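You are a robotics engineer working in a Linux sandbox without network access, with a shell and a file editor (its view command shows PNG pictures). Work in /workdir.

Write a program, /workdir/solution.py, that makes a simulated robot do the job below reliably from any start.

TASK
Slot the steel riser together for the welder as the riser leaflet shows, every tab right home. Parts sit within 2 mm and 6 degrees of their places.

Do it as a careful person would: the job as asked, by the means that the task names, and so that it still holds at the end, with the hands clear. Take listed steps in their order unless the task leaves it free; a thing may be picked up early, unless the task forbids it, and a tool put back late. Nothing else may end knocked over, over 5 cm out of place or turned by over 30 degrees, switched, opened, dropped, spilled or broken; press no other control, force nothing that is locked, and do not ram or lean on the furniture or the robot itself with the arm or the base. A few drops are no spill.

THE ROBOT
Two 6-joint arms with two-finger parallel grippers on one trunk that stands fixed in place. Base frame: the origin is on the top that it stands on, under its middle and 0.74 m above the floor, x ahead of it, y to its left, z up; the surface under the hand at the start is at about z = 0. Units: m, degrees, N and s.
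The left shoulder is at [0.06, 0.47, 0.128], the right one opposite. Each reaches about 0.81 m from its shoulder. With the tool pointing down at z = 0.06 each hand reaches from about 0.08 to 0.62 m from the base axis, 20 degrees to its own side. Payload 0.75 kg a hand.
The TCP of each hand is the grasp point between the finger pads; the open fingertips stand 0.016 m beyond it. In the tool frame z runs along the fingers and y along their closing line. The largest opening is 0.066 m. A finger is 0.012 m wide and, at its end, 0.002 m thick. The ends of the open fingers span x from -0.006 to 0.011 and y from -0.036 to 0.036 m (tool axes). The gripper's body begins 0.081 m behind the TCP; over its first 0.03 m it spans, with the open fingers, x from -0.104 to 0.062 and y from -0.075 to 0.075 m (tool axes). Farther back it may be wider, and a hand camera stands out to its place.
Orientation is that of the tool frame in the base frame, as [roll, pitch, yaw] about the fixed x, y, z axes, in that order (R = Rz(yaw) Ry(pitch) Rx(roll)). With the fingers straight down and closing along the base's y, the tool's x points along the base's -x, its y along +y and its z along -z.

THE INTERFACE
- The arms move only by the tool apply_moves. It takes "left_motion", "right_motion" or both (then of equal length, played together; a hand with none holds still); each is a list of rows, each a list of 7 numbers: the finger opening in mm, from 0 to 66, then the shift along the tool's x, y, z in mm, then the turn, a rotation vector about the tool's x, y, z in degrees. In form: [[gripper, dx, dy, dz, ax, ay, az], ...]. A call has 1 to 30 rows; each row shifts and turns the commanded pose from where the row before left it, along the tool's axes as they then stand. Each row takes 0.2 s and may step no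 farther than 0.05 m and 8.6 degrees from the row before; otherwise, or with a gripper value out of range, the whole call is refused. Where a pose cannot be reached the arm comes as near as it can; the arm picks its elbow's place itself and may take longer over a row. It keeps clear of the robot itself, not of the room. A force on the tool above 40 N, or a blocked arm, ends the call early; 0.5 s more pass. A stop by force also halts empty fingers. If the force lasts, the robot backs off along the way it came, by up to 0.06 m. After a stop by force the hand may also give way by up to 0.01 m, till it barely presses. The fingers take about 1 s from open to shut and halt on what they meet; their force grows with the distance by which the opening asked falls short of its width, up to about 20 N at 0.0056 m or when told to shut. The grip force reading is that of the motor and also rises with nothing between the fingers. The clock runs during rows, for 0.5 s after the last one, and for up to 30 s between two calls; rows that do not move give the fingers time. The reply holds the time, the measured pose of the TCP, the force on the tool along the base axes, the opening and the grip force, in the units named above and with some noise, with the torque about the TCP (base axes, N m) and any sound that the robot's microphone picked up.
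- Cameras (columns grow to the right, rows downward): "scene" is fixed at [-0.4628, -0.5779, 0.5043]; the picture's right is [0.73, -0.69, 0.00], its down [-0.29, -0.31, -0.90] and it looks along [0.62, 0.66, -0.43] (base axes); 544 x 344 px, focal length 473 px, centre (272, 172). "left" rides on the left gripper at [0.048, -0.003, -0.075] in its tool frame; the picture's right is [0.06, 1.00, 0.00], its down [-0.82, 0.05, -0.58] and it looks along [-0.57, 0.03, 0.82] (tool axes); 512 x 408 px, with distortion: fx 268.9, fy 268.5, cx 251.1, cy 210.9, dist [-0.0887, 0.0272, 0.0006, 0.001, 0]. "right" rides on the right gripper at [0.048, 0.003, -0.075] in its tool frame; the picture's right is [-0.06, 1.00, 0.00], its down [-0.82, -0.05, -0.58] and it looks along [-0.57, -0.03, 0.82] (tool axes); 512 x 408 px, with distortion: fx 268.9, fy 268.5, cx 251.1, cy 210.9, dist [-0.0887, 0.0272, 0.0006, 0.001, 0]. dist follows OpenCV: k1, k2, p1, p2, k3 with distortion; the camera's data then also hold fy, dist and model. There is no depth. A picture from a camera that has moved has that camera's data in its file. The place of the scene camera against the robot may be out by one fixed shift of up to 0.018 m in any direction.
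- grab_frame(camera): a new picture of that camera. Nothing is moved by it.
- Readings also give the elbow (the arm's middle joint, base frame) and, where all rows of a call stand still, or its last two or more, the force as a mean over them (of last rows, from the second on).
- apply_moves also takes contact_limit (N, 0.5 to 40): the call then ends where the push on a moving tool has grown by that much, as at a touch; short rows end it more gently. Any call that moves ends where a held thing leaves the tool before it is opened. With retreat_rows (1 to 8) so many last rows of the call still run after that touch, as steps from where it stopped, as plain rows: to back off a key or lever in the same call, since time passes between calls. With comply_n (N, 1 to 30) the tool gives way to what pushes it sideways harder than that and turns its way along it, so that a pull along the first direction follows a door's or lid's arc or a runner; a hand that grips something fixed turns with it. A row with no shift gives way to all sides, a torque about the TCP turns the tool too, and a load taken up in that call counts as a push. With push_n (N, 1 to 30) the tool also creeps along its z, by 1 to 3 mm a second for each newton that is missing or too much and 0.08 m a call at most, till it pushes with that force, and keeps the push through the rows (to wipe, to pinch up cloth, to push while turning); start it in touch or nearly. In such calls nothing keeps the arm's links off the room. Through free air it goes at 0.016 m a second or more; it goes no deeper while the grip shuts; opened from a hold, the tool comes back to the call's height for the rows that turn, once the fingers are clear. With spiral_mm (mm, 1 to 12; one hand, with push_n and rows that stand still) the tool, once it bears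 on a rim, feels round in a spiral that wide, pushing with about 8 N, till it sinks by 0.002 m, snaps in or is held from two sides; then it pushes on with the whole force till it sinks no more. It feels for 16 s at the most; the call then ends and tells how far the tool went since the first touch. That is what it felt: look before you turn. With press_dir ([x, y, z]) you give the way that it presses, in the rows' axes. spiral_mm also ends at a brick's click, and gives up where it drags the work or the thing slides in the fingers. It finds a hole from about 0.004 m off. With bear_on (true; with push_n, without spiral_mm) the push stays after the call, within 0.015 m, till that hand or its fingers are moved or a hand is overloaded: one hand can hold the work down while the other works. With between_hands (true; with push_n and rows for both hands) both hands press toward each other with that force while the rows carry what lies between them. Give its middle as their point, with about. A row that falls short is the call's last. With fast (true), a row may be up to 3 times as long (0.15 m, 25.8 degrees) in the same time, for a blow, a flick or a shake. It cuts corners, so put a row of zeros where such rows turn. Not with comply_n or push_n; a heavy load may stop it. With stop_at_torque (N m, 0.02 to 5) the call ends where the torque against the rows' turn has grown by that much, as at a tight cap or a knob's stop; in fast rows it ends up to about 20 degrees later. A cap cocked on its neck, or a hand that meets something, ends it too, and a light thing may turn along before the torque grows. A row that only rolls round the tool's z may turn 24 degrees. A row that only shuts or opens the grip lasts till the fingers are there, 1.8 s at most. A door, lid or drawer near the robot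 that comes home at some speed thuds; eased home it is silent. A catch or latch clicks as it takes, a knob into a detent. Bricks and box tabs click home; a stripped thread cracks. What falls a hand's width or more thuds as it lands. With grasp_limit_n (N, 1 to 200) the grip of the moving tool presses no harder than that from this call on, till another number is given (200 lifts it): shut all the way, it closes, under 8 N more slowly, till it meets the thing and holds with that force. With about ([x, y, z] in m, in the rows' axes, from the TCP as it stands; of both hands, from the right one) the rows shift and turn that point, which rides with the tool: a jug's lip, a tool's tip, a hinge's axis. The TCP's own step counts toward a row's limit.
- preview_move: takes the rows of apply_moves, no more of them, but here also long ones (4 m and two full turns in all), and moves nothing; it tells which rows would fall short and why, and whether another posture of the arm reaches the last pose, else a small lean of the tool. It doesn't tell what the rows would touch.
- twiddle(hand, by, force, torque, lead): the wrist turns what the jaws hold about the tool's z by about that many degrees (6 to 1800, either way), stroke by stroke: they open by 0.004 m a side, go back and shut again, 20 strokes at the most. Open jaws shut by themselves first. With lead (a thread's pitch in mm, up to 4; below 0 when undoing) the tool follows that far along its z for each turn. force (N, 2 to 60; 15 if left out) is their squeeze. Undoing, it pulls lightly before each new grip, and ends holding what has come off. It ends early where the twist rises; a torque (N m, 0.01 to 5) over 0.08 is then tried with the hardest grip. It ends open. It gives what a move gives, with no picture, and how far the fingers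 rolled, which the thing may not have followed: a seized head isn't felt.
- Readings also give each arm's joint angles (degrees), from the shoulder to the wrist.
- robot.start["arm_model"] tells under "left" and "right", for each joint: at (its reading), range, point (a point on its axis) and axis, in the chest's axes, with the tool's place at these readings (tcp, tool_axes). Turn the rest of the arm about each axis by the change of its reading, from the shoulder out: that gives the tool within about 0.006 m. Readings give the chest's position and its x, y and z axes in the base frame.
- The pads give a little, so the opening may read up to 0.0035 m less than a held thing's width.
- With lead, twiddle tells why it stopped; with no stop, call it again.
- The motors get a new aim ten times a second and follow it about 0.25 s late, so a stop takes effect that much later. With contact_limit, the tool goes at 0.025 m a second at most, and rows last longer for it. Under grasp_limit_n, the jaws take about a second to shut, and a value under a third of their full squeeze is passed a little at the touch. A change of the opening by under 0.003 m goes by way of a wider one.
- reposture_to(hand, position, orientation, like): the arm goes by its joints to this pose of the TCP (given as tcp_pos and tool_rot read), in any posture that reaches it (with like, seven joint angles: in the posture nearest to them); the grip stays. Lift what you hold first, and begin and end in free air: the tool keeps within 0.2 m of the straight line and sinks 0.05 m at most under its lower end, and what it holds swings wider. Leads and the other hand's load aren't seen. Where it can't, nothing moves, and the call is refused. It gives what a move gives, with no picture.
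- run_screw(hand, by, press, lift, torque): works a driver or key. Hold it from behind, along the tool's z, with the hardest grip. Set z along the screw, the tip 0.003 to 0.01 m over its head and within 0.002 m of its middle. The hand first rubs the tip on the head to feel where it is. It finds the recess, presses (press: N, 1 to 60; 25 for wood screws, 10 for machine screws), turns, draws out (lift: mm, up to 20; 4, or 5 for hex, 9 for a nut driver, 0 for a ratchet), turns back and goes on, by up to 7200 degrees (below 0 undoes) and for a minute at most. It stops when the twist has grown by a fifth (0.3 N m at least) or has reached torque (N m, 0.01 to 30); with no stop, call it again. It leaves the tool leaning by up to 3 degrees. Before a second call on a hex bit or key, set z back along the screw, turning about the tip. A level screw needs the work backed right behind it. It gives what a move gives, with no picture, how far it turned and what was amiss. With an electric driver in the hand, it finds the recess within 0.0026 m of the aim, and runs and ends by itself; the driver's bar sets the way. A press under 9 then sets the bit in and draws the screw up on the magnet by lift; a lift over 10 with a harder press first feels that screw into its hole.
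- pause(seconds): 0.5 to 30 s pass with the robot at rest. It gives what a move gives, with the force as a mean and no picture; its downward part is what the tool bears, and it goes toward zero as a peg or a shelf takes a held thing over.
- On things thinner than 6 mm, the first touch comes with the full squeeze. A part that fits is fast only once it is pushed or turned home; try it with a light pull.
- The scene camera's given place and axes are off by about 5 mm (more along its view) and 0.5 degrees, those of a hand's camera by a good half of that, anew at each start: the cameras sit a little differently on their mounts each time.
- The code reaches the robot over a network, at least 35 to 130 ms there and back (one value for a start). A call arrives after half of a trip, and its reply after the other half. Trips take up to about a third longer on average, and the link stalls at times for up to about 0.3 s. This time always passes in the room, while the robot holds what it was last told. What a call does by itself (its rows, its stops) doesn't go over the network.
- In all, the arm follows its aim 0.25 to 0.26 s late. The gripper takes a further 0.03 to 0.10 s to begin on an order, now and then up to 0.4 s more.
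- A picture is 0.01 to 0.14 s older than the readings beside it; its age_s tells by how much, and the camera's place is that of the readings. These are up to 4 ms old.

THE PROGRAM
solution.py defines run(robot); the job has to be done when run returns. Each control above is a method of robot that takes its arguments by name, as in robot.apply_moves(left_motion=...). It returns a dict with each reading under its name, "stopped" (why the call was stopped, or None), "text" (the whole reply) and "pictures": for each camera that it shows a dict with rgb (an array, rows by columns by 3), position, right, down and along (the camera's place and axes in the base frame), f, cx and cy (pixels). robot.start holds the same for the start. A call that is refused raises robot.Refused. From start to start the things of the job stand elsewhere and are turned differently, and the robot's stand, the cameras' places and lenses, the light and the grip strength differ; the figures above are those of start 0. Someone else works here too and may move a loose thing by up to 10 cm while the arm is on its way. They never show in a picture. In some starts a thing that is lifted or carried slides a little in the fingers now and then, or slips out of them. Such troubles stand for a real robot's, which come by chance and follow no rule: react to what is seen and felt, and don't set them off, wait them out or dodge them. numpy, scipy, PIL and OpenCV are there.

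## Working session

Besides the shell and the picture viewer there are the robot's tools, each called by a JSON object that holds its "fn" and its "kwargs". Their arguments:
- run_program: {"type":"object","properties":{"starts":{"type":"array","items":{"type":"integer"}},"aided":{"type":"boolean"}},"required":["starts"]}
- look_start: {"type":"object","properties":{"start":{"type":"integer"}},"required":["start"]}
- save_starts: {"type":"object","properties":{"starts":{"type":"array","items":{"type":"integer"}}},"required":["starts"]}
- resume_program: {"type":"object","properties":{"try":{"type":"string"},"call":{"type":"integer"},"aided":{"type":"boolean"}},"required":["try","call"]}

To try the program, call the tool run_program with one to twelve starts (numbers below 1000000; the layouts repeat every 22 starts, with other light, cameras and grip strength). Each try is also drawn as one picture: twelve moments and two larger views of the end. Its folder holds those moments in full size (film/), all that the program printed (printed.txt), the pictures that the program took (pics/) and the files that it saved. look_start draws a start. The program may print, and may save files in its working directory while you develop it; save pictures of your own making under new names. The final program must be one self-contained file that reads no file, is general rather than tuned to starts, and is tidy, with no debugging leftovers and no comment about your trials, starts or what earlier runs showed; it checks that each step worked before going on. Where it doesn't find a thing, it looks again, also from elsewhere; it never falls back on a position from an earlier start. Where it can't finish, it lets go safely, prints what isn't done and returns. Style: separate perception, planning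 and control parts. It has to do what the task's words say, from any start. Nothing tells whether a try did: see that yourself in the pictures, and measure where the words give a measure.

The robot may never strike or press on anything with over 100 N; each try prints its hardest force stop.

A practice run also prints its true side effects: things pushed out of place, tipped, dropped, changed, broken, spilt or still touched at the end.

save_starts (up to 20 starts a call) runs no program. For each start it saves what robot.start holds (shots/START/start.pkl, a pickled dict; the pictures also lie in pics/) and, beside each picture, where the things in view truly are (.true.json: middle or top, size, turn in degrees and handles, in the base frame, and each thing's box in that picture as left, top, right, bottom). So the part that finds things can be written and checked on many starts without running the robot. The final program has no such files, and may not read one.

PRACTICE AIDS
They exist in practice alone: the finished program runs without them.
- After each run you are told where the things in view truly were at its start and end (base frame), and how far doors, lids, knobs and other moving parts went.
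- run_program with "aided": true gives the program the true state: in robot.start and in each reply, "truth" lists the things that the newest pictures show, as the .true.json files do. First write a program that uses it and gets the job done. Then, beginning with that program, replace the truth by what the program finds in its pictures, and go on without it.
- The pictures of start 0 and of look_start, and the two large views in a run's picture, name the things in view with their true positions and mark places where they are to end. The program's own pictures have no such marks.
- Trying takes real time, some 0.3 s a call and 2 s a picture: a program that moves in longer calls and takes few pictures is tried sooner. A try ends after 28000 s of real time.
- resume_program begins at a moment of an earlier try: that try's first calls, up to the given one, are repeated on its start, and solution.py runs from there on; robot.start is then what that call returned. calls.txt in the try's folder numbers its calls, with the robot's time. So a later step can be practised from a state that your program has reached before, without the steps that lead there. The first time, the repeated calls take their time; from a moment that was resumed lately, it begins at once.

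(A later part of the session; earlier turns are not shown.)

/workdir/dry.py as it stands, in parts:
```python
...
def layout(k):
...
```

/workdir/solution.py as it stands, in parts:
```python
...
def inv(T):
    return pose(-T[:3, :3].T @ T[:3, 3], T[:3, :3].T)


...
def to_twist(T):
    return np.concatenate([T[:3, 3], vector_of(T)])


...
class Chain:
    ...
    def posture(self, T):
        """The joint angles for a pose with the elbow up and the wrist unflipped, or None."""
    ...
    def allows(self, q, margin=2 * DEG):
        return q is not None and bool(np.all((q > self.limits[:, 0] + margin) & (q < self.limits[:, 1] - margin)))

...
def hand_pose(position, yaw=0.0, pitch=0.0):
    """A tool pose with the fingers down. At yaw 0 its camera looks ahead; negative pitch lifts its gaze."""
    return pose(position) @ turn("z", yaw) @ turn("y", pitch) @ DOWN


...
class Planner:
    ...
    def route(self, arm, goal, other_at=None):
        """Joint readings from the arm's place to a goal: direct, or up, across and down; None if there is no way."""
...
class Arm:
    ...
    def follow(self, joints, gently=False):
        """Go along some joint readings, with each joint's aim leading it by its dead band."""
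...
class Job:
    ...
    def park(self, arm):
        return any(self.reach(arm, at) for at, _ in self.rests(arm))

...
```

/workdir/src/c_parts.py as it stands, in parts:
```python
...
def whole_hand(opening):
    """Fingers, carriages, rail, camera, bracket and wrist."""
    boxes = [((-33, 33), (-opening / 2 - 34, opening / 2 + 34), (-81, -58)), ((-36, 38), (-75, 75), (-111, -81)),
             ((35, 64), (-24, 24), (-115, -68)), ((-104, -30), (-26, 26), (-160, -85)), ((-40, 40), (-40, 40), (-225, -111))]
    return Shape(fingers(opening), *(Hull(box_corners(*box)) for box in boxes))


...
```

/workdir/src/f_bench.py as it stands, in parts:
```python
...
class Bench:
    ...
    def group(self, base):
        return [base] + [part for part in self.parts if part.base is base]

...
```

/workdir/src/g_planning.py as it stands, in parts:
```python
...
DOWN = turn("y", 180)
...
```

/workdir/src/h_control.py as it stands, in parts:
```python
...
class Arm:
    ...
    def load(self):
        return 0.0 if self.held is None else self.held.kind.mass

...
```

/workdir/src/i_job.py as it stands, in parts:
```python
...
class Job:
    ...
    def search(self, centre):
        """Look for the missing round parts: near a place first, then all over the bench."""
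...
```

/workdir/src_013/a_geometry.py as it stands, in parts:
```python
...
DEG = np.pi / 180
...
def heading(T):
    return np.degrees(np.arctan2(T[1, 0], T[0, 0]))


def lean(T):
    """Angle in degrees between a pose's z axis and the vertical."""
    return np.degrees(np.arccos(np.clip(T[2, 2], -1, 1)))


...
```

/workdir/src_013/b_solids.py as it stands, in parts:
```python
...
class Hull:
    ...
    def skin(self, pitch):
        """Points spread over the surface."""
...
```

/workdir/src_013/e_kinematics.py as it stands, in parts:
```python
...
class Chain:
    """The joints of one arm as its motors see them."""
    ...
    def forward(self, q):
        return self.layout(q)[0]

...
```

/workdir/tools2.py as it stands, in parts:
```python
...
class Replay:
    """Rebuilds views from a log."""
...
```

```bash
cd /workdir && cat > n8.py <<'E'
from tools2 import *
for k in (7,20):
    R=Replay(f'runs/021_start{k}')
    for m in R.moves[-4:]:
        a=R.arms[m['side']]
        T=a.chain.forward(m['aims'][-1]); Tq=a.chain.forward(m['q'])
        print(k,m['by'],'aim',m['aims'][-1]/DEG,T[:3,3],'| read',Tq[:3,3],'true',m['tool'][:3,3],'yaw %.0f lean %.0f'%(heading(m['tool']@DOWN),lean(m['tool']@DOWN)), 'z',m['tool'][:3,2])
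    print(R.D['errors'][1][:6]/DEG)
    print(R.start['arm_model']['right'])
E
python n8.py; grep -n -i "reach" runs/021_start20/printed.txt | head; ls runs/021_start20
```

```text
7 follow aim [83.3  36.6  50.5  -3.09 92.03 -5.89] [132.39  54.35 148.93] | read [134.57  54.34 130.38] true [132.68  54.3  134.16] yaw 90 lean 1 z [-0.01  0.01 -1.  ]
7 follow aim [ 18.61 -40.25 159.16  29.91  57.87  91.76] [ 162.32 -346.68   70.56] | read [ 165.23 -345.09   71.89] true [ 170.56 -338.97   77.35] yaw -90 lean 30 z [ 0.01  0.5  -0.87]
7 nudge aim [ 21.15 -37.84 160.33  31.43  53.83  91.18] [ 161.78 -340.6    60.82] | read [ 165.68 -339.81   62.32] true [ 171.31 -334.25   67.93] yaw -90 lean 30 z [ 0.01  0.5  -0.86]
7 nudge aim [ 23.58 -34.3  161.41  33.92  49.39  89.21] [ 161.06 -333.72   49.43] | read [ 165.5  -336.23   57.8 ] true [ 171.14 -330.96   63.28] yaw -90 lean 30 z [ 0.01  0.5  -0.87]
[-1.46 -0.54  0.29  4.47 -1.09 -2.07]
{'at': [49.58, 3.66, 0.0, 70.15, -0.08, 107.02, 49.34], 'range': [[-175.0, 175.0], [-104.0, 70.0], [0.0, 0.0], [2.0, 178.0], [-175.0, 175.0], [-105.0, 126.0], [-175.0, 175.0]], 'point': [[0.06, -0.47, -0.048], [0.06, -0.47, 0.0], [0.06, -0.47, 0.0], [0.111, -0.4102, 0.2956], [0.2355, -0.2639, 0.3514], [0.2977, -0.1908, 0.3793], [0.2969, -0.1921, 0.2745]], 'axis': [[0.0, 0.0, 1.0], [-0.7613, 0.6483, 0.0], [0.0, 0.0, 0.0], [-0.7613, 0.6483, 0.0], [0.6226, 0.7312, 0.2788], [-0.7611, 0.6487, -0.0014], [-0.0084, -0.012, -0.9999]], 'slides': [False, False, False, False, False, False, False], 'tcp': [0.2961, -0.1932, 0.1795], 'tool_axes': [[-1.0, -0.003, 0.0076], [-0.0031, 0.9999, -0.012], [-0.0076, -0.012, -0.9999]]}
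20 nudge aim [116.04 -37.27 160.91  -3.6   37.51  12.32] [ -12.36 -304.8    47.63] | read [  -9.53 -302.81   49.85] true [ -11.15 -305.32   49.91] yaw 110 lean 20 z [-0.11  0.33 -0.94]
20 nudge aim [116.87 -35.98 161.31  -5.08  35.84  15.68] [ -12.86 -303.49   43.42] | read [  -9.09 -301.58   45.41] true [ -10.65 -304.14   45.67] yaw 108 lean 20 z [-0.1   0.33 -0.94]
20 nudge aim [117.21 -34.28 161.55  -5.58  33.94  16.55] [ -14.42 -301.75   38.89] | read [ -10.96 -299.     41.53] true [ -12.46 -301.58   41.85] yaw 108 lean 20 z [-0.1   0.33 -0.94]
20 nudge aim [117.32 -32.69 162.06  -6.05  31.87  17.18] [ -14.98 -300.87   33.5 ] | read [ -10.95 -299.01   41.22] true [ -12.45 -301.59   41.54] yaw 108 lean 20 z [-0.1   0.33 -0.94]
[ 0.11 -0.45  0.37  0.7  -0.41 -3.75]
{'at': [61.69, 27.03, 0.0, 44.43, 0.08, 109.45, 61.4], 'range': [[-175.0, 175.0], [-104.0, 70.0], [0.0, 0.0], [2.0, 178.0], [-175.0, 175.0], [-105.0, 126.0], [-175.0, 175.0]], 'point': [[0.06, -0.47, -0.048], [0.06, -0.47, 0.0], [0.06, -0.47, 0.0], [0.1498, -0.3033, 0.2402], [0.2397, -0.1363, 0.3038], [0.2847, -0.0528, 0.3356], [0.2838, -0.0543, 0.2308]], 'axis': [[0.0, 0.0, 1.0], [-0.8804, 0.4742, 0.0], [0.0, 0.0, 0.0], [-0.8804, 0.4742, 0.0], [0.4496, 0.8347, 0.3179], [-0.8806, 0.4739, 0.0013], [-0.0087, -0.0135, -0.9999]], 'slides': [False, False, False, False, False, False, False], 'tcp': [0.283, -0.0555, 0.1358], 'tool_axes': [[-1.0, -0.0047, 0.008], [-0.0048, 0.9999, -0.0134], [-0.0079, -0.0135, -0.9999]]}
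6:    raise Trouble(f"the {self.side} arm was stopped: {reply['stopped'] or 'out of reach'}")
7:<run_path>.Trouble: the right arm was stopped: out of reach
calls.txt
ex.txt
film
film.png
log.pkl
pics
printed.txt
solution.py
```

```bash
cd /workdir && cat > ex8.py <<'E'

import pickle
def run(robot):
    job=Job(robot); arm=job.arms[1]; rng=np.random.default_rng(int(robot.start['right_tcp_pos'][0]*1e4))
    for a in job.arms: job.park(a)
    arm.follow(job.planner.route(arm,hand_pose((100,-240,150),90)))
    out=[]; base=np.array([60,-470,0.])
    for n in range(900):
        while True:
            r=rng.uniform(90,240); az=rng.uniform(10,130)*DEG
            T=hand_pose(base+(r*np.cos(az),r*np.sin(az),rng.uniform(15,90)),rng.uniform(-180,180),rng.choice([0,0,20,-20,30,-30,48,-48,60,-60]))
            q=arm.chain.posture(T)
            if arm.chain.allows(q) and abs(q[5])<165*DEG: break
        joints=[arm.aim+(q-arm.aim)*s for s in np.linspace(0,1,9)[1:]]
        rows=[];last=arm.chain.forward(arm.aim)
        for j in joints:
            P=arm.chain.forward(j); t=to_twist(inv(last)@P); rows.append([40.0,*map(float,t[:3]),*map(float,t[3:]/DEG)]); last=P
        try: rep=robot.preview_move(right_motion=rows); txt=rep['text']
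        except robot.Refused as e: txt='REFUSED '+str(e)
        out.append((q,txt))
        if n==0: print(list(rep.keys()))
    pickle.dump(dict(out=out,model=robot.start['arm_model']),open('pv.pkl','wb'))
E
cat src/*.py ex8.py > solution.py
```

```text
(no output)
```

{"fn": "run_program", "kwargs": {"starts": [7,20,4], "aided": true}}

```text
start 7: the program ran to its end; ended at 74 s after 903 calls; force stops 0; side effects: none; picture: runs/022_start7/film.png
truly, at the start (base frame, m): cheek plate middle [0.171, 0.334, 0.045], turned -8.0 degrees; cross web middle [0.158, 0.243, 0.04], turned -8.0 degrees; tabbed gusset middle [0.132, -0.113, 0.034], turned 0.0 degrees; short bush middle [-0.015, -0.3, 0.011], turned -6.0 degrees; cheek plate middle [0.165, 0.288, 0.045], turned -8.0 degrees; cross web middle [0.152, 0.197, 0.04], turned -8.0 degrees; tabbed gusset middle [0.132, -0.159, 0.034], turned 0.0 degrees; short bush middle [-0.018, -0.17, 0.011], turned -158.0 degrees; slotted top plate middle [0.196, -0.159, 0.021], turned -90.0 degrees; tall boss middle [0.169, -0.296, 0.015], turned 180.0 degrees; brass pilot middle [0.075, -0.342, 0.02], turned 153.0 degrees; riser leaflet middle [0.362, 0.073, 0.133], turned -93.0 degrees; slotted sole plate middle [0.13, 0.05, 0.006], turned -90.0 degrees; plate rack middle [0.161, 0.266, 0.008], turned -98.0 degrees; bush rack middle [0.13, -0.175, 0.009], turned -90.0 degrees; black rest button middle [0.274, -0.438, 0.023], turned -90.0 degrees
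truly, at the end (base frame, m): cheek plate middle [0.171, 0.334, 0.045], turned -8.0 degrees; cross web middle [0.158, 0.243, 0.04], turned -8.0 degrees; tabbed gusset middle [0.132, -0.113, 0.034], turned 0.0 degrees; short bush middle [-0.015, -0.3, 0.011], turned -6.0 degrees; cheek plate middle [0.165, 0.288, 0.045], turned -8.0 degrees; cross web middle [0.152, 0.197, 0.04], turned -8.0 degrees; tabbed gusset middle [0.132, -0.159, 0.034], turned 0.0 degrees; short bush middle [-0.018, -0.17, 0.011], turned -158.0 degrees; slotted top plate middle [0.196, -0.159, 0.021], turned -90.0 degrees; tall boss middle [0.169, -0.296, 0.015], turned 180.0 degrees; brass pilot middle [0.075, -0.342, 0.02], turned 153.0 degrees; bush rack middle [0.13, -0.175, 0.009], turned -90.0 degrees; plate rack middle [0.161, 0.266, 0.008], turned -98.0 degrees; riser leaflet middle [0.362, 0.073, 0.133], turned -93.0 degrees; slotted sole plate middle [0.13, 0.05, 0.006], turned -90.0 degrees
['stopped', 'text', 'every row is in reach', 'truth', 'pictures']

start 20: the program ran to its end; ended at 81 s after 903 calls; force stops 0; side effects: none; picture: runs/022_start20/film.png
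truly, at the start (base frame, m): cheek plate middle [0.131, 0.329, 0.045], turned 13.0 degrees; cross web middle [0.152, 0.239, 0.04], turned 13.0 degrees; tabbed gusset middle [0.132, -0.113, 0.034], turned 0.0 degrees; short bush middle [-0.013, -0.297, 0.011], turned -175.0 degrees; cheek plate middle [0.142, 0.284, 0.045], turned 13.0 degrees; cross web middle [0.163, 0.194, 0.04], turned 13.0 degrees; tabbed gusset middle [0.132, -0.159, 0.034], turned 0.0 degrees; short bush middle [-0.003, -0.213, 0.011], turned -102.0 degrees; slotted top plate middle [0.196, -0.159, 0.021], turned -90.0 degrees; tall boss middle [0.193, -0.372, 0.014], turned 141.0 degrees; brass pilot middle [-0.001, -0.132, 0.009], turned -93.0 degrees; riser leaflet middle [0.415, -0.005, 0.133], turned -104.0 degrees; slotted sole plate middle [0.13, 0.05, 0.006], turned -90.0 degrees; bush rack middle [0.13, -0.175, 0.009], turned -90.0 degrees; plate rack middle [0.147, 0.261, 0.008], turned -77.0 degrees
truly, at the end (base frame, m): cheek plate middle [0.131, 0.329, 0.045], turned 13.0 degrees; cross web middle [0.152, 0.239, 0.04], turned 13.0 degrees; tabbed gusset middle [0.132, -0.113, 0.034], turned 0.0 degrees; short bush middle [-0.013, -0.297, 0.011], turned -175.0 degrees; cheek plate middle [0.142, 0.284, 0.045], turned 13.0 degrees; cross web middle [0.163, 0.194, 0.04], turned 13.0 degrees; tabbed gusset middle [0.132, -0.159, 0.034], turned 0.0 degrees; short bush middle [-0.003, -0.213, 0.011], turned -102.0 degrees; slotted top plate middle [0.196, -0.159, 0.021], turned -90.0 degrees; tall boss middle [0.193, -0.372, 0.014], turned 141.0 degrees; brass pilot middle [-0.001, -0.132, 0.009], turned -93.0 degrees; bush rack middle [0.13, -0.175, 0.009], turned -90.0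 degrees; plate rack middle [0.147, 0.261, 0.008], turned -77.0 degrees; slotted sole plate middle [0.13, 0.05, 0.006], turned -90.0 degrees; riser leaflet middle [0.415, -0.005, 0.133], turned -104.0 degrees
['stopped', 'text', 'every row is in reach', 'truth', 'pictures']

start 4: the program ran to its end; ended at 71 s after 903 calls; force stops 0; side effects: none; picture: runs/022_start4/film.png
truly, at the start (base frame, m): cheek plate middle [0.139, 0.34, 0.045], turned 12.0 degrees; cross web middle [0.159, 0.25, 0.04], turned 12.0 degrees; tabbed gusset middle [0.102, -0.111, 0.034], turned 1.0 degrees; short bush middle [0.018, 0.219, 0.011], turned -52.0 degrees; cheek plate middle [0.149, 0.295, 0.045], turned 12.0 degrees; cross web middle [0.168, 0.205, 0.04], turned 12.0 degrees; tabbed gusset middle [0.103, -0.157, 0.034], turned 1.0 degrees; short bush middle [-0.001, -0.294, 0.011], turned 72.0 degrees; slotted top plate middle [0.167, -0.157, 0.021], turned -89.0 degrees; tall boss middle [0.241, -0.186, 0.014], turned -67.0 degrees; brass pilot middle [0.236, 0.028, 0.02], turned 152.0 degrees; riser leaflet middle [0.386, 0.018, 0.133], turned -92.0 degrees; plate rack middle [0.154, 0.272, 0.008], turned -78.0 degrees; slotted sole plate middle [0.13, 0.05, 0.006], turned -90.0 degrees; bush rack middle [0.101, -0.173, 0.009], turned -89.0 degrees; blue heel post middle [0.328, -0.438, 0.027], turned -90.0 degrees
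truly, at the end (base frame, m): cheek plate middle [0.139, 0.34, 0.045], turned 12.0 degrees; cross web middle [0.159, 0.25, 0.04], turned 12.0 degrees; tabbed gusset middle [0.102, -0.111, 0.034], turned 1.0 degrees; short bush middle [0.018, 0.219, 0.011], turned -52.0 degrees; cheek plate middle [0.149, 0.295, 0.045], turned 12.0 degrees; cross web middle [0.168, 0.205, 0.04], turned 12.0 degrees; tabbed gusset middle [0.103, -0.157, 0.034], turned 1.0 degrees; short bush middle [-0.001, -0.294, 0.011], turned 72.0 degrees; slotted top plate middle [0.167, -0.157, 0.021], turned -89.0 degrees; tall boss middle [0.241, -0.186, 0.014], turned -67.0 degrees; brass pilot middle [0.236, 0.028, 0.02], turned 152.0 degrees; bush rack middle [0.101, -0.173, 0.009], turned -89.0 degrees; plate rack middle [0.154, 0.272, 0.008], turned -78.0 degrees; slotted sole plate middle [0.13, 0.05, 0.006], turned -90.0 degrees; riser leaflet middle [0.386, 0.018, 0.133], turned -92.0 degrees; post rack middle [0.355, -0.492, 0.01], turned -90.0 degrees
['stopped', 'text', 'every row is in reach', 'truth', 'pictures']
```

```bash
cd /workdir && cat > n9.py <<'E'
from tools2 import *
import re,collections
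D=pickle.load(open('runs/022_start7/pv.pkl','rb'))
c=collections.Counter(re.sub(r'[-\d.]+','#',t)[:330] for q,t in D['out'])
for k,v in c.most_common(12): print(v,repr(k))
print([t for q,t in D['out'] if 'body' in t][0])
E
python n9.py
```

```text
475 'every row is in reach'
88 "right hand would fall short: row #, #, # (row #: the arm would meet the robot's body; short by # m and # degrees; no clear posture reaches the last pose from here)"
86 "right hand would fall short: row #, # (row #: the arm would meet the robot's body; short by # m and # degrees; no clear posture reaches the last pose from here)"
68 "right hand would fall short: row # (row #: the arm would meet the robot's body; short by # m and # degrees; no clear posture reaches the last pose from here; it does with the tool turned by [#, #, #] degrees about the base axes)"
64 "right hand would fall short: row #, #, #, # (row #: the arm would meet the robot's body; short by # m and # degrees; no clear posture reaches the last pose from here)"
49 "right hand would fall short: row #, # (row #: the arm would meet the robot's body; short by # m and # degrees; no clear posture reaches the last pose from here; it does with the tool turned by [#, #, #] degrees about the base axes)"
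41 "right hand would fall short: row #, #, #, #, # (row #: the arm would meet the robot's body; short by # m and # degrees; no clear posture reaches the last pose from here)"
13 "right hand would fall short: row # (row #: the arm would meet the robot's body; short by # m and # degrees; no clear posture reaches the last pose from here)"
11 "right hand would fall short: row #, #, # (row #: the arm would meet the robot's body; short by # m and # degrees; no clear posture reaches the last pose from here; it does with the tool turned by [#, #, #] degrees about the base axes)"
4 "right hand would fall short: row #, #, #, #, #, # (row #: the arm would meet the robot's body; short by # m and # degrees; no clear posture reaches the last pose from here)"
1 "right hand would fall short: row # (row #: the arm would meet the robot's body; short by # m and # degrees; another posture of the arm reaches the last pose)"
right hand would fall short: row 4, 5, 6, 7, 8 (row 4: the arm would meet the robot's body; short by 0.006 m and 2.0 degrees; no clear posture reaches the last pose from here)
```

```bash
cd /workdir && cat > n9.py <<'E'
from tools2 import *
import re,collections,plot
from scipy.optimize import minimize
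rows=[]
for k in (7,20,4):
    D=pickle.load(open(f'runs/022_start{k}/pv.pkl','rb')); ch=Chain(D['model']['right'],np.array([0,0,127.9]))
    for q,t in D['out']:
        m=re.search(r'short: row ([\d, ]+) \(',t); bad=bool(m) and '8' in m.group(1)
        if 'REFUSED' in t: continue
        T,P,A=ch.layout(q); rows.append((q,T,P,bad))
Q=np.array([r[0] for r in rows]);T=np.array([r[1] for r in rows]);P=np.array([r[2] for r in rows]);bad=np.array([r[3] for r in rows])
pickle.dump((Q,T,P,bad),open('v/self.pkl','wb'))
print(len(bad),bad.mean())
def seg(p,a,b):
    t=np.clip(((p-a)*(b-a)).sum(-1)/((b-a)**2).sum(-1),0,1); return np.linalg.norm(p-a-t[...,None]*(b-a),axis=-1)
def best(f):
    o=np.argsort(f); e=np.cumsum(~bad[o])+(bad.sum()-np.cumsum(bad[o])); k=e.argmin(); return e[k],f[o][k]
S=P[:,1]; B=S*(1,1,0)
for name,(a,b) in dict(base=(B,S),upper=(S,P[:,2]),sh=(S,S+1e-3)).items():
  for x in (-80,-40,0,40):
    print(name,x,[ '%d:%d@%.0f'%(z,*best(seg(T[:,:3,3]+T[:,:3,2]*z+T[:,:3,0]*x,a,b))) for z in (0,-30,-60,-90,-120,-150,-185)])
print([best(s*Q[:,j]) for j in range(6) for s in (1,-1)])
E
python n9.py
```

```text
2700 0.4792592592592593
base -80 ['0:553@189', '-30:510@191', '-60:527@191', '-90:548@191', '-120:563@194', '-150:582@199', '-185:607@212']
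base -40 ['0:380@163', '-30:325@171', '-60:342@175', '-90:376@171', '-120:413@180', '-150:456@190', '-185:508@204']
base 0 ['0:377@162', '-30:268@163', '-60:254@164', '-90:284@168', '-120:351@169', '-150:415@185', '-185:482@198']
base 40 ['0:549@164', '-30:478@164', '-60:435@165', '-90:425@174', '-120:436@183', '-150:478@189', '-185:520@209']
upper -80 ['0:627@222', '-30:611@214', '-60:630@202', '-90:642@184', '-120:665@178', '-150:702@162', '-185:750@179']
upper -40 ['0:457@195', '-30:417@186', '-60:411@183', '-90:411@168', '-120:438@173', '-150:497@179', '-185:566@187']
upper 0 ['0:468@179', '-30:358@166', '-60:302@173', '-90:300@167', '-120:346@171', '-150:395@180', '-185:468@189']
upper 40 ['0:664@186', '-30:568@176', '-60:492@171', '-90:442@169', '-120:432@173', '-150:486@179', '-185:576@186']
sh -80 ['0:616@222', '-30:584@214', '-60:587@204', '-90:582@199', '-120:579@194', '-150:592@199', '-185:611@211']
sh -40 ['0:455@195', '-30:416@186', '-60:403@183', '-90:400@172', '-120:420@180', '-150:457@190', '-185:509@203']
sh 0 ['0:468@179', '-30:358@166', '-60:305@172', '-90:303@170', '-120:357@170', '-150:416@185', '-185:482@198']
sh 40 ['0:657@186', '-30:551@176', '-60:462@171', '-90:436@171', '-120:445@178', '-150:482@186', '-185:520@209']
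[(np.int64(1164), np.float64(0.21453034411357752)), (np.int64(1234), np.float64(-2.308743015922623)), (np.int64(819), np.float64(-0.33756971589512386)), (np.int64(1295), np.float64(-0.5500811607682925)), (np.int64(1295), np.float64(1.8513709286553102)), (np.int64(512), np.float64(-2.6493445130786366)), (np.int64(1282), np.float64(-0.790206056622992)), (np.int64(1209), np.float64(-0.19326459534971008)), (np.int64(1277), np.float64(0.47622540335873564)), (np.int64(1287), np.float64(-1.0166909328834262)), (np.int64(1234), np.float64(-0.687658152673261)), (np.int64(1289), np.float64(-2.743633938021297))]
```

```bash
cd /workdir && cat > n10.py <<'E'
from tools2 import *
from scipy.optimize import minimize
Q,T,P,bad=pickle.load(open('v/self.pkl','rb'))
def seg(p,a,b):
    t=np.clip(((p-a)*(b-a)).sum(-1)/((b-a)**2).sum(-1),0,1); return np.linalg.norm(p-a-t[...,None]*(b-a),axis=-1)
def best(f):
    o=np.argsort(f); e=np.cumsum(~bad[o])+(bad.sum()-np.cumsum(bad[o])); k=e.argmin(); return e[k],f[o][k]
S=P[:,1]; B=S*(1,1,0)
H=whole_hand(40).hulls
W=[np.einsum('nij,mj->nmi',T[:,:3,:3],h.skin(20))+T[:,None,:3,3] for h in H]
allp=np.concatenate(W,1)
for name,(a,b) in dict(base=(B,S),base80=(B,B+(0,0,80)),base20=(B,B+(0,0,20)),upper=(S,P[:,2]),sh=(S,S+1e-3)).items():
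    print(name,['%d@%.0f'%best(seg(w,a[:,None],b[:,None]).min(1)) for w in W+[allp]])
# boxes
for hx,hy,hz in ((100,100,20),(100,100,80),(100,100,130),(70,100,80),(100,70,80),(50,50,80),(50,50,130)):
    d=np.linalg.norm(np.maximum(np.abs(allp-B[:,None])-(hx,hy,hz),0),axis=2).min(1); print(hx,hy,hz,'%d@%.0f'%best(d))
# spheres on the hand against base capsule
def f(x):
    out=[]
    for c in x[:16].reshape(-1,4):
        for s in (1,-1):
            p=T[:,:3,3]+T[:,:3,:3]@(c[:3]*(1,s,1))
            out.append(seg(p,B,B+(0,0,x[16]))-c[3])
    return np.min(out,0)
x0=np.array([0,10,0,140, 0,50,-90,150, -80,0,-120,130, 50,0,-90,130, 100.])
r=minimize(lambda x:np.logaddexp(0,np.where(bad,1,-1)*f(x)/3).sum(),x0,method='BFGS'); print(r.x,best(f(r.x)))
E
python n10.py
```

```text
base ['507@121', '549@128', '263@111', '320@89', '458@151', '462@149', '388@126', '287@87']
base80 ['480@121', '533@127', '239@115', '323@105', '464@154', '413@157', '405@145', '246@102']
base20 ['428@135', '474@141', '289@133', '471@135', '512@187', '407@187', '484@181', '210@117']
upper ['567@131', '596@132', '294@112', '324@90', '524@141', '545@146', '362@123', '317@87']
sh ['565@131', '593@133', '301@112', '329@92', '484@151', '485@149', '389@125', '322@87']
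100 100 20 495@40
100 100 80 224@0
100 100 130 418@0
70 100 80 253@6
100 70 80 326@18
50 50 80 226@46
50 50 130 291@35
[   2.5    31.98   -6.52  129.88   -4.89   40.91  -73.37  149.    -84.88   -9.85 -154.2   139.23  162.11   32.38 -102.77   28.91   40.75] (np.int64(91), np.float64(1.1298410845084277))
```

```bash
cd /workdir && cat > n10.py <<'E'
from tools2 import *
from scipy.optimize import minimize
Q,T,P,bad=pickle.load(open('v/self.pkl','rb'))
def seg(p,a,b):
    t=np.clip(((p-a)*(b-a)).sum(-1)/((b-a)**2).sum(-1),0,1); return np.linalg.norm(p-a-t[...,None]*(b-a),axis=-1)
def best(f):
    o=np.argsort(f); e=np.cumsum(~bad[o])+(bad.sum()-np.cumsum(bad[o])); k=e.argmin(); return e[k],f[o][k]
S=P[:,1]; B=S*(1,1,0)
def f(x):
    out=[]
    for c in x[6:].reshape(-1,4):
        for s in (1,-1):
            p=T[:,:3,3]+T[:,:3,:3]@(c[:3]*(1,s,1))
            out.append(seg(p,B+(x[2],x[3],x[4]),B+(x[2],x[3],x[0]))-c[3])
            out.append(seg(p,S,P[:,2])-c[3]+x[1])
    return np.array(out)
x0=np.array([40,60,0,0,0,0, 2.5,32,-6.5,130, -5,41,-73,149, -85,10,-154,139, 50,0,-90,130, 0,0,-160,140, -60,0,-100,130.])
sg=np.where(bad,1,-1)
def loss(x): 
    v=f(x); m=-np.log(np.exp(-(v-v.min(0))/1.0).sum(0))*1.0+v.min(0)
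    return np.log1p(np.logaddexp(0,sg*m/1.5)).sum()+1e-3*((x-x0)**2).sum()
r=minimize(loss,x0,method='L-BFGS-B',options=dict(maxiter=150)); print(r.x[:6],r.x[6:].reshape(-1,4),best(f(r.x).min(0)))
v=f(r.x); m=v.min(0); print(np.bincount(v.argmin(0)[np.abs(m)<10]))
print(np.sort(m[bad])[::-1][:40]); print(np.sort(m[~bad])[:30])
k=np.argsort(-np.where(bad,m,-99))[:10]; print(Q[k]/DEG)
E
time python n10.py
```

```text
[ 39.38  83.42  -6.8  -13.89  -0.     0.  ] [[   2.03   32.26   -5.06  141.86]
 [  -4.9    43.    -70.58  157.59]
 [ -99.26   22.18 -151.13  130.77]
 [  61.      8.78 -114.42  112.86]
 [   0.81   16.75 -166.68  147.52]
 [ -59.93    0.   -100.06  129.9 ]] (np.int64(77), np.float64(-0.905482679005928))
[90  0 81  0 82  0 91  0  4  1  9  1  7  0  8  0  1]
[42.29 19.68 16.16 13.73 10.61  9.83  9.32  7.72  7.2   7.01  6.84  6.66  6.2   5.8   5.69  5.08  4.78  4.78  4.7   3.98  3.69  3.63  3.46  3.38  3.13  3.08  3.07  2.91
  2.79  2.68  2.52  2.43  2.4   2.16  2.14  2.04  1.87  1.76  1.56  1.56]
[-17.62 -16.11 -12.33 -10.58 -10.5   -8.39  -7.26  -7.22  -6.55  -4.94  -4.66  -4.32  -3.12  -2.7   -2.54  -2.15  -2.07  -1.58  -1.47  -1.23  -1.15  -1.08  -0.9   -0.9
  -0.73  -0.69  -0.55  -0.45  -0.44  -0.31]
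[[141.23 -11.51 149.32 -30.69  37.47 -91.3 ]
 [ 44.74 -24.84 162.43   4.6   22.6   -9.18]
 [155.64   5.93 139.44 -31.07  76.14 156.69]
 [156.09  -2.62 153.53 -59.57  58.31 -34.36]
 [108.04 -22.31 152.32   0.04  50.01  55.25]
 [ 47.29 -22.96 154.88   0.04  48.11  37.29]
 [107.51  -4.07 164.13 -75.93  63.   157.5 ]
 [ 56.33  12.43 130.66 -11.98  96.09  -8.32]
 [ 98.65 -31.52 159.25  24.04  42.9  -70.79]
 [105.13 -30.9  163.52  42.66  36.85 -86.96]]
real	0m54.239s
user	1m8.684s
sys	0m0.068s
```

```bash
cd /workdir && cat > n10.py <<'E'
from tools2 import *
from scipy.optimize import minimize
Q,T,P,bad=pickle.load(open('v/self.pkl','rb'))
def seg(p,a,b):
    t=np.clip(((p-a)*(b-a)).sum(-1)/((b-a)**2).sum(-1),0,1); return np.linalg.norm(p-a-t[...,None]*(b-a),axis=-1)
def best(f):
    o=np.argsort(f); e=np.cumsum(~bad[o])+(bad.sum()-np.cumsum(bad[o])); k=e.argmin(); return e[k],f[o][k]
S=P[:,1]; B=S*(1,1,0)
def f(x):
    out=[]
    for c in x[2:].reshape(-1,4):
        for s in (1,-1):
            p=T[:,:3,3]+T[:,:3,:3]@(c[:3]*(1,s,1))
            out.append(np.linalg.norm(p-B-(0,x[1],x[0]),axis=1)-c[3])
    return np.array(out)
x0=np.array([40,-10, 2.5,32,-6.5,140, -5,41,-73,155, -95,20,-154,135, 0,15,-160,140.])
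sg=np.where(bad,1,-1)
def loss(x): 
    v=f(x); m=-np.log(np.exp(-(v-v.min(0))/1.0).sum(0))*1.0+v.min(0)
    return np.log1p(np.logaddexp(0,sg*m/1.5)).sum()+1e-3*((x-x0)**2).sum()
r=minimize(loss,x0,method='L-BFGS-B',options=dict(maxiter=150)); print(r.x[:2],r.x[2:].reshape(-1,4),best(f(r.x).min(0)))
v=f(r.x.round()); m=v.min(0); print(np.bincount(v.argmin(0)[np.abs(m)<10]))
print(np.sort(m[bad])[::-1][:40]); print(np.sort(m[~bad])[:30])
for k in (7,20):
    R=Replay(f'runs/021_start{k}'); a=R.arms['right']
    T=np.array([a.chain.forward(m[key] if key=='q' else m[key][-1]) for m in R.moves[-3:] for key in ('aims','q')]); B=B[:len(T)]
    print(f(r.x.round()).min(0))
E
time python n10.py
```

```text
[40.01 -4.79] [[   2.02   32.83   -4.96  132.94]
 [  -5.44   41.37  -69.77  150.6 ]
 [ -92.3    14.59 -153.4   134.77]
 [  -0.55   20.09 -151.96  143.61]] (np.int64(88), np.float64(0.9711150415389511))
[83 95 87 93  5  9  5  3]
[46.23 39.43 32.2  22.28 17.99 17.34 13.87 12.87 10.98 10.96 10.45  8.97  6.99  6.9   6.73  6.61  6.08  5.31  5.29  4.94  4.6   4.4   4.3   4.3   4.16  3.95  3.66  3.23
  2.52  2.51  2.47  2.42  2.09  1.91  1.86  1.73  1.71  1.47  1.45  1.33]
[-19.   -16.69 -12.23 -11.09  -9.89  -9.56  -8.87  -7.36  -5.8   -5.2   -4.82  -4.65  -3.57  -3.52  -3.35  -2.56  -2.49  -2.47  -2.29  -1.9   -1.89  -1.78  -1.71  -1.67
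  -1.43  -1.16  -1.04  -1.03  -1.02  -0.92]
[ -5.93  -3.79  -8.47  -6.35 -10.42  -6.47]
[30.25 31.53 30.36 32.55 29.36 32.36]
real	0m6.059s
user	0m10.487s
sys	0m0.220s
```

```bash
cd /workdir && cat > n10.py <<'E'
from tools2 import *
from scipy.optimize import minimize
Q,T,P,bad=pickle.load(open('v/self.pkl','rb'))
def best(f):
    o=np.argsort(f); e=np.cumsum(~bad[o])+(bad.sum()-np.cumsum(bad[o])); k=e.argmin(); return e[k],f[o][k]
S=P[:,1]; B=S*(1,1,0)
def f(x):
    out=[]
    for c in x[2:].reshape(-1,4):
        out.append(np.min([np.linalg.norm(T[:,:3,3]+T[:,:3,:3]@(c[:3]*(1,s,1))-B-(0,x[1],x[0]),axis=1)-c[3] for s in (1,-1)],0))
    return np.array(out)
x=np.array([40,-5, 2,33,-5,133, -5,41,-70,151, -92,15,-153,135, 0,20,-152,144.])
m=f(x).min(0)
for k in np.argsort(-np.where(bad,m,-99))[:16]: print('%.0f'%m[k],(Q[k]/DEG).round(),T[k,:3,3].round())
print('ok with J3>158:',); k=np.flatnonzero((Q[:,2]>158*DEG)&(m>8)); 
for k in k[np.argsort(Q[k,2])]: print(bad[k],'%.0f'%m[k],(Q[k]/DEG).round(1),T[k,:3,3].round())
E
time python n10.py
```

```text
46 [141. -12. 149. -31.  37. -91.] [ -80. -278.   24.]
39 [ 45. -25. 162.   5.  23.  -9.] [ 196. -326.   16.]
31 [126. -29. 168.  -9.  12.  12.] [ -54. -301.   22.]
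22 [156.   6. 139. -31.  76. 157.] [ -37. -316.   40.]
18 [156.  -3. 154. -60.  58. -34.] [ -34. -268.   35.]
17 [127. -34. 166. -39.  28.  67.] [  -2. -288.   34.]
14 [ 52. -37. 169. -30.  23.  48.] [ 203. -349.   30.]
13 [105. -31. 164.  43.  37. -87.] [ -64. -322.   40.]
11 [ 99. -32. 159.  24.  43. -71.] [ -20. -309.   43.]
11 [170.   0. 155. -60.  57. 151.] [ -69. -299.   21.]
10 [108. -22. 152.   0.  50.  55.] [   7. -308.   35.]
8 [100. -35. 174. -95.  22. 117.] [  98. -259.   48.]
7 [112. -29. 157.  -0.  52. -16.] [   6. -337.   35.]
7 [ 47. -23. 155.   0.  48.  37.] [ 169. -352.   27.]
7 [108.  -4. 164. -76.  63. 157.] [ 186. -294.   49.]
7 [152.   4. 151. -54.  74. -24.] [  15. -272.   53.]
ok with J3>158:
False 8 [ 67.3 -20.1 158.  -48.3  31.9 -88.5] [ 216. -302.   35.]
False 11 [115.2 -41.4 158.1  22.7  38.6 136.4] [ -69. -308.   84.]
False 17 [129.4  -8.9 158.2 -64.2  70.2 148. ] [ 109. -263.   75.]
False 10 [  35.   -30.7  158.4  -38.2   38.8 -101.9] [ 267. -419.   60.]
False 17 [ 15.3 -37.6 158.4  35.5  54.2 -90.8] [ 184. -338.   75.]
False 43 [ 83.  -41.7 158.6  28.4  43.1 -58.2] [  18. -276.   83.]
False 18 [130.1 -14.9 158.7 -67.9  52.3 -47.5] [  55. -236.   58.]
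False 8 [ 78.4 -17.7 158.8 -46.3  42.6 114.6] [ 191. -320.   25.]
False 14 [ 28.8 -25.2 158.8 -26.7  36.8  72.2] [ 248. -428.   30.]
False 35 [ 58.5 -36.8 159.   12.   39.9 -30.9] [ 134. -299.   56.]
False 38 [118.4 -39.  159.1   6.8  40.6 -17.5] [ -41. -316.   60.]
False 13 [ -4.9  -3.5 159.1  77.3  48.8  32.7] [ 261. -340.   24.]
False 18 [ 52.6  -7.2 159.2 -72.8  50.5 -37.1] [ 287. -415.   34.]
False 13 [  83.1  -38.7  159.2  -34.3   46.3 -104.4] [ 162. -306.   74.]
True 11 [ 98.6 -31.5 159.2  24.   42.9 -70.8] [ -20. -309.   43.]
False 15 [109.8 -40.3 159.5  18.3  47.2 -53.4] [ -39. -332.   61.]
False 15 [ 80.  -10.9 159.5 -73.1  49.6 -42.1] [ 236. -311.   44.]
False 17 [ 78.3  -9.9 159.6  72.1  65.5  33.5] [ -79. -286.   75.]
False 21 [ -17.4  -18.8  159.7   62.3   56.8 -131.3] [ 254. -376.   65.]
False 23 [147.  -19.4 159.8 -61.9  57.2 130.7] [  10. -261.   66.]
False 52 [100.9 -38.7 159.8 -21.5  32.9  38.9] [  60. -259.   71.]
False 15 [ -28.3  -11.2  160.1   66.7   53.9 -140.3] [ 272. -416.   43.]
False 48 [ 83.8 -24.6 160.2 -43.2  26.1  73.4] [ 144. -259.   38.]
False 18 [  50.8  -20.   160.2   48.8   37.5 -105.6] [ 106. -269.   26.]
False 19 [ 72.7 -13.8 160.3 -66.2  54.1 137.1] [ 250. -359.   49.]
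False 52 [118.9 -32.9 160.4  26.4  27.3 -45.1] [ -80. -301.   57.]
False 32 [ 64.3 -31.2 160.7  39.3  36.5 -78.2] [  76. -264.   51.]
False 29 [ 39.9 -29.5 160.8 -15.2  31.2  35.2] [ 225. -368.   33.]
False 45 [ 58.9 -19.6 161.2  53.3  22.8 -85.6] [ 120. -250.   22.]
False 14 [ -18.2  -11.7  161.3   68.2   67.7 -147.1] [ 236. -347.   75.]
False 42 [ 77.1 -48.4 161.6 -10.1  37.8  18.8] [ 123. -291.   80.]
False 25 [114.7 -51.1 161.8 -25.2  48.2  52.8] [  50. -297.   84.]
False 15 [121.9 -29.5 162.  -57.2  62.  123.4] [ 117. -281.   82.]
False 13 [ 57.5 -52.8 162.2  -5.4  51.3  15.2] [ 151. -354.   69.]
False 14 [  49.3  -11.7  162.3   69.6   52.1 -141.7] [  50. -255.   39.]
True 39 [ 44.7 -24.8 162.4   4.6  22.6  -9.2] [ 196. -326.   16.]
False 36 [ 81.1 -42.8 162.5 -22.4  35.   41.4] [ 133. -289.   67.]
False 15 [ 59.8 -54.1 162.5   2.5  51.8  -6.9] [ 127. -342.   70.]
False 23 [ 84.3 -61.7 163.5   7.1  48.9 -14. ] [  57. -313.   88.]
True 13 [105.1 -30.9 163.5  42.7  36.9 -87. ] [ -64. -322.   40.]
False 26 [ 90.7 -49.1 163.7  20.   39.8 -38.6] [  14. -296.   71.]
False 19 [108.  -35.6 163.8 -37.7  36.3  74.2] [  74. -278.   48.]
False 17 [ 86.6 -41.6 164.2  32.7  39.4 -65.7] [   2. -295.   57.]
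False 19 [ 65.   -8.1 164.5 -82.4  60.2 152.6] [ 282. -401.   58.]
False 21 [139.7 -43.2 164.6 -28.2  36.5  53.8] [ -38. -313.   58.]
False 14 [  -5.3   -7.5  164.7   83.6   46.2 -148.8] [ 247. -343.   23.]
False 41 [ 88.6 -30.9 164.8 -71.3  42.1 113.2] [ 191. -283.   74.]
False 25 [ 99.5 -52.2 165.8  -4.5  36.6   8.3] [  41. -297.   65.]
False 15 [  51.6   -9.1  165.9   87.5   44.3 -148. ] [  63. -242.   24.]
False 14 [151.2  -9.6 166.  -86.7  44.5 147.5] [ -29. -261.   25.]
False 24 [ 51.  -47.9 166.5  -5.9  31.7  10.3] [ 182. -337.   57.]
True 17 [126.7 -34.2 166.5 -38.6  28.2  67.4] [  -2. -288.   34.]
False 15 [  -4.7  -25.   166.9   71.    66.3 -137.6] [ 189. -307.   89.]
False 23 [  68.   -35.8  167.3   66.    48.  -112.9] [  -7. -273.   73.]
False 8 [   7.7  -41.4  167.3   57.5   60.1 -113.2] [ 154. -310.   82.]
True 31 [125.7 -29.5 167.6  -8.7  12.2  11.6] [ -54. -301.   22.]
False 42 [ 57.9 -43.  167.9 -62.5  21.1  78.5] [ 230. -318.   83.]
False 34 [130.7 -30.1 168.1 -89.8  25.9 115.7] [ -19. -245.   60.]
False 25 [ -23.5  -39.8  168.2   66.4   42.8 -105. ] [ 265. -424.   76.]
True 14 [ 52.2 -36.6 168.6 -30.2  22.8  48.3] [ 203. -349.   30.]
False 9 [ 62.6 -15.3 169.4 -96.2  38.9 144.1] [ 258. -359.   29.]
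False 28 [ 66.8 -43.3 170.5  68.7  24.  -88.6] [  71. -253.   72.]
False 26 [144.5 -41.9 171.  -73.1  19.6  89.9] [ -74. -295.   68.]
False 29 [119.5 -63.8 171.4 -10.5  25.   13.6] [ -20. -296.   89.]
False 12 [113.6 -25.6 174.   -2.9 -16.4   2. ] [ -35. -261.   35.]
real	0m0.568s
user	0m0.684s
sys	0m0.044s
```

```bash
cd /workdir && cat > n10.py <<'E'
from tools2 import *
Q,T,P,bad=pickle.load(open('v/self.pkl','rb'))
S=P[:,1]; B=S*(1,1,0)
def f(x):
    out=[]
    for c in x[2:].reshape(-1,4):
        out.append(np.min([np.linalg.norm(T[:,:3,3]+T[:,:3,:3]@(c[:3]*(1,s,1))-B-(0,x[1],x[0]),axis=1)-c[3] for s in (1,-1)],0))
    return np.array(out)
def seg(p,a,b):
    t=np.clip(((p-a)*(b-a)).sum(-1)/((b-a)**2).sum(-1),0,1); return np.linalg.norm(p-a-t[...,None]*(b-a),axis=-1)
x=np.array([40,-5, 2,33,-5,133, -5,41,-70,151, -92,15,-153,135, 0,20,-152,144.])
m=f(x).min(0); k=m>6
R=Replay(f'runs/021_start20'); a=R.arms['right']; q=R.moves[-1]['aims'][-1]; T0,P0,_=a.chain.layout(q); T1,P1,_=a.chain.layout(R.moves[-2]['aims'][-1])
Tk=np.concatenate([T[k],[T0,T1]]);Pk=np.concatenate([P[k],[P0,P1]]);bk=np.append(bad[k],[True,False]);Bk=Pk[:,1]*(1,1,0)
res=[]
for c in itertools.product(range(-100,101,20),(0,40,75),range(-260,20,20)):
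    for name,(a_,b_) in [(f'z{z}',(Bk+(0,0,z),Bk+(0,0,z+1))) for z in (0,40,80,128)]+[('upper',(Pk[:,1],Pk[:,2]))]:
        d=np.min([seg(Tk[:,:3,3]+Tk[:,:3,:3]@(np.array(c)*(1,s,1)),a_,b_) for s in (1,-1)],0)
        o=np.argsort(d); gain=np.cumsum(np.where(bk[o],1,-1)); j=gain.argmax(); res.append((gain[j],c,name,d[o][j].round(),d[-2:].round()))
res.sort(key=lambda r:-r[0]); print(bk.sum())
for r in res[:12]: print(r)
print(R.moves[-1]['w'])
E
time python n10.py
```

```text
18
(np.int64(4), (20, 0, -80), 'z0', np.float64(167.0), array([173., 176.]))
(np.int64(4), (40, 0, -80), 'z0', np.float64(149.0), array([154., 157.]))
(np.int64(3), (0, 0, -100), 'z0', np.float64(189.0), array([198., 201.]))
(np.int64(3), (20, 0, -100), 'z0', np.float64(171.0), array([180., 183.]))
(np.int64(3), (40, 0, -100), 'z0', np.float64(153.0), array([162., 165.]))
(np.int64(3), (40, 40, -60), 'z0', np.float64(137.0), array([147., 149.]))
(np.int64(3), (60, 0, -80), 'z0', np.float64(131.0), array([136., 139.]))
(np.int64(3), (60, 40, -100), 'z40', np.float64(103.0), array([115., 118.]))
(np.int64(3), (60, 40, -80), 'z0', np.float64(125.0), array([133., 136.]))
(np.int64(3), (80, 0, -100), 'z0', np.float64(109.0), array([128., 132.]))
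(np.int64(3), (80, 0, -80), 'z0', np.float64(118.0), array([118., 121.]))
(np.int64(3), (80, 40, -140), 'z80', np.float64(59.0), array([85., 88.]))
44.0
real	0m1.263s
user	0m1.343s
sys	0m0.072s
```

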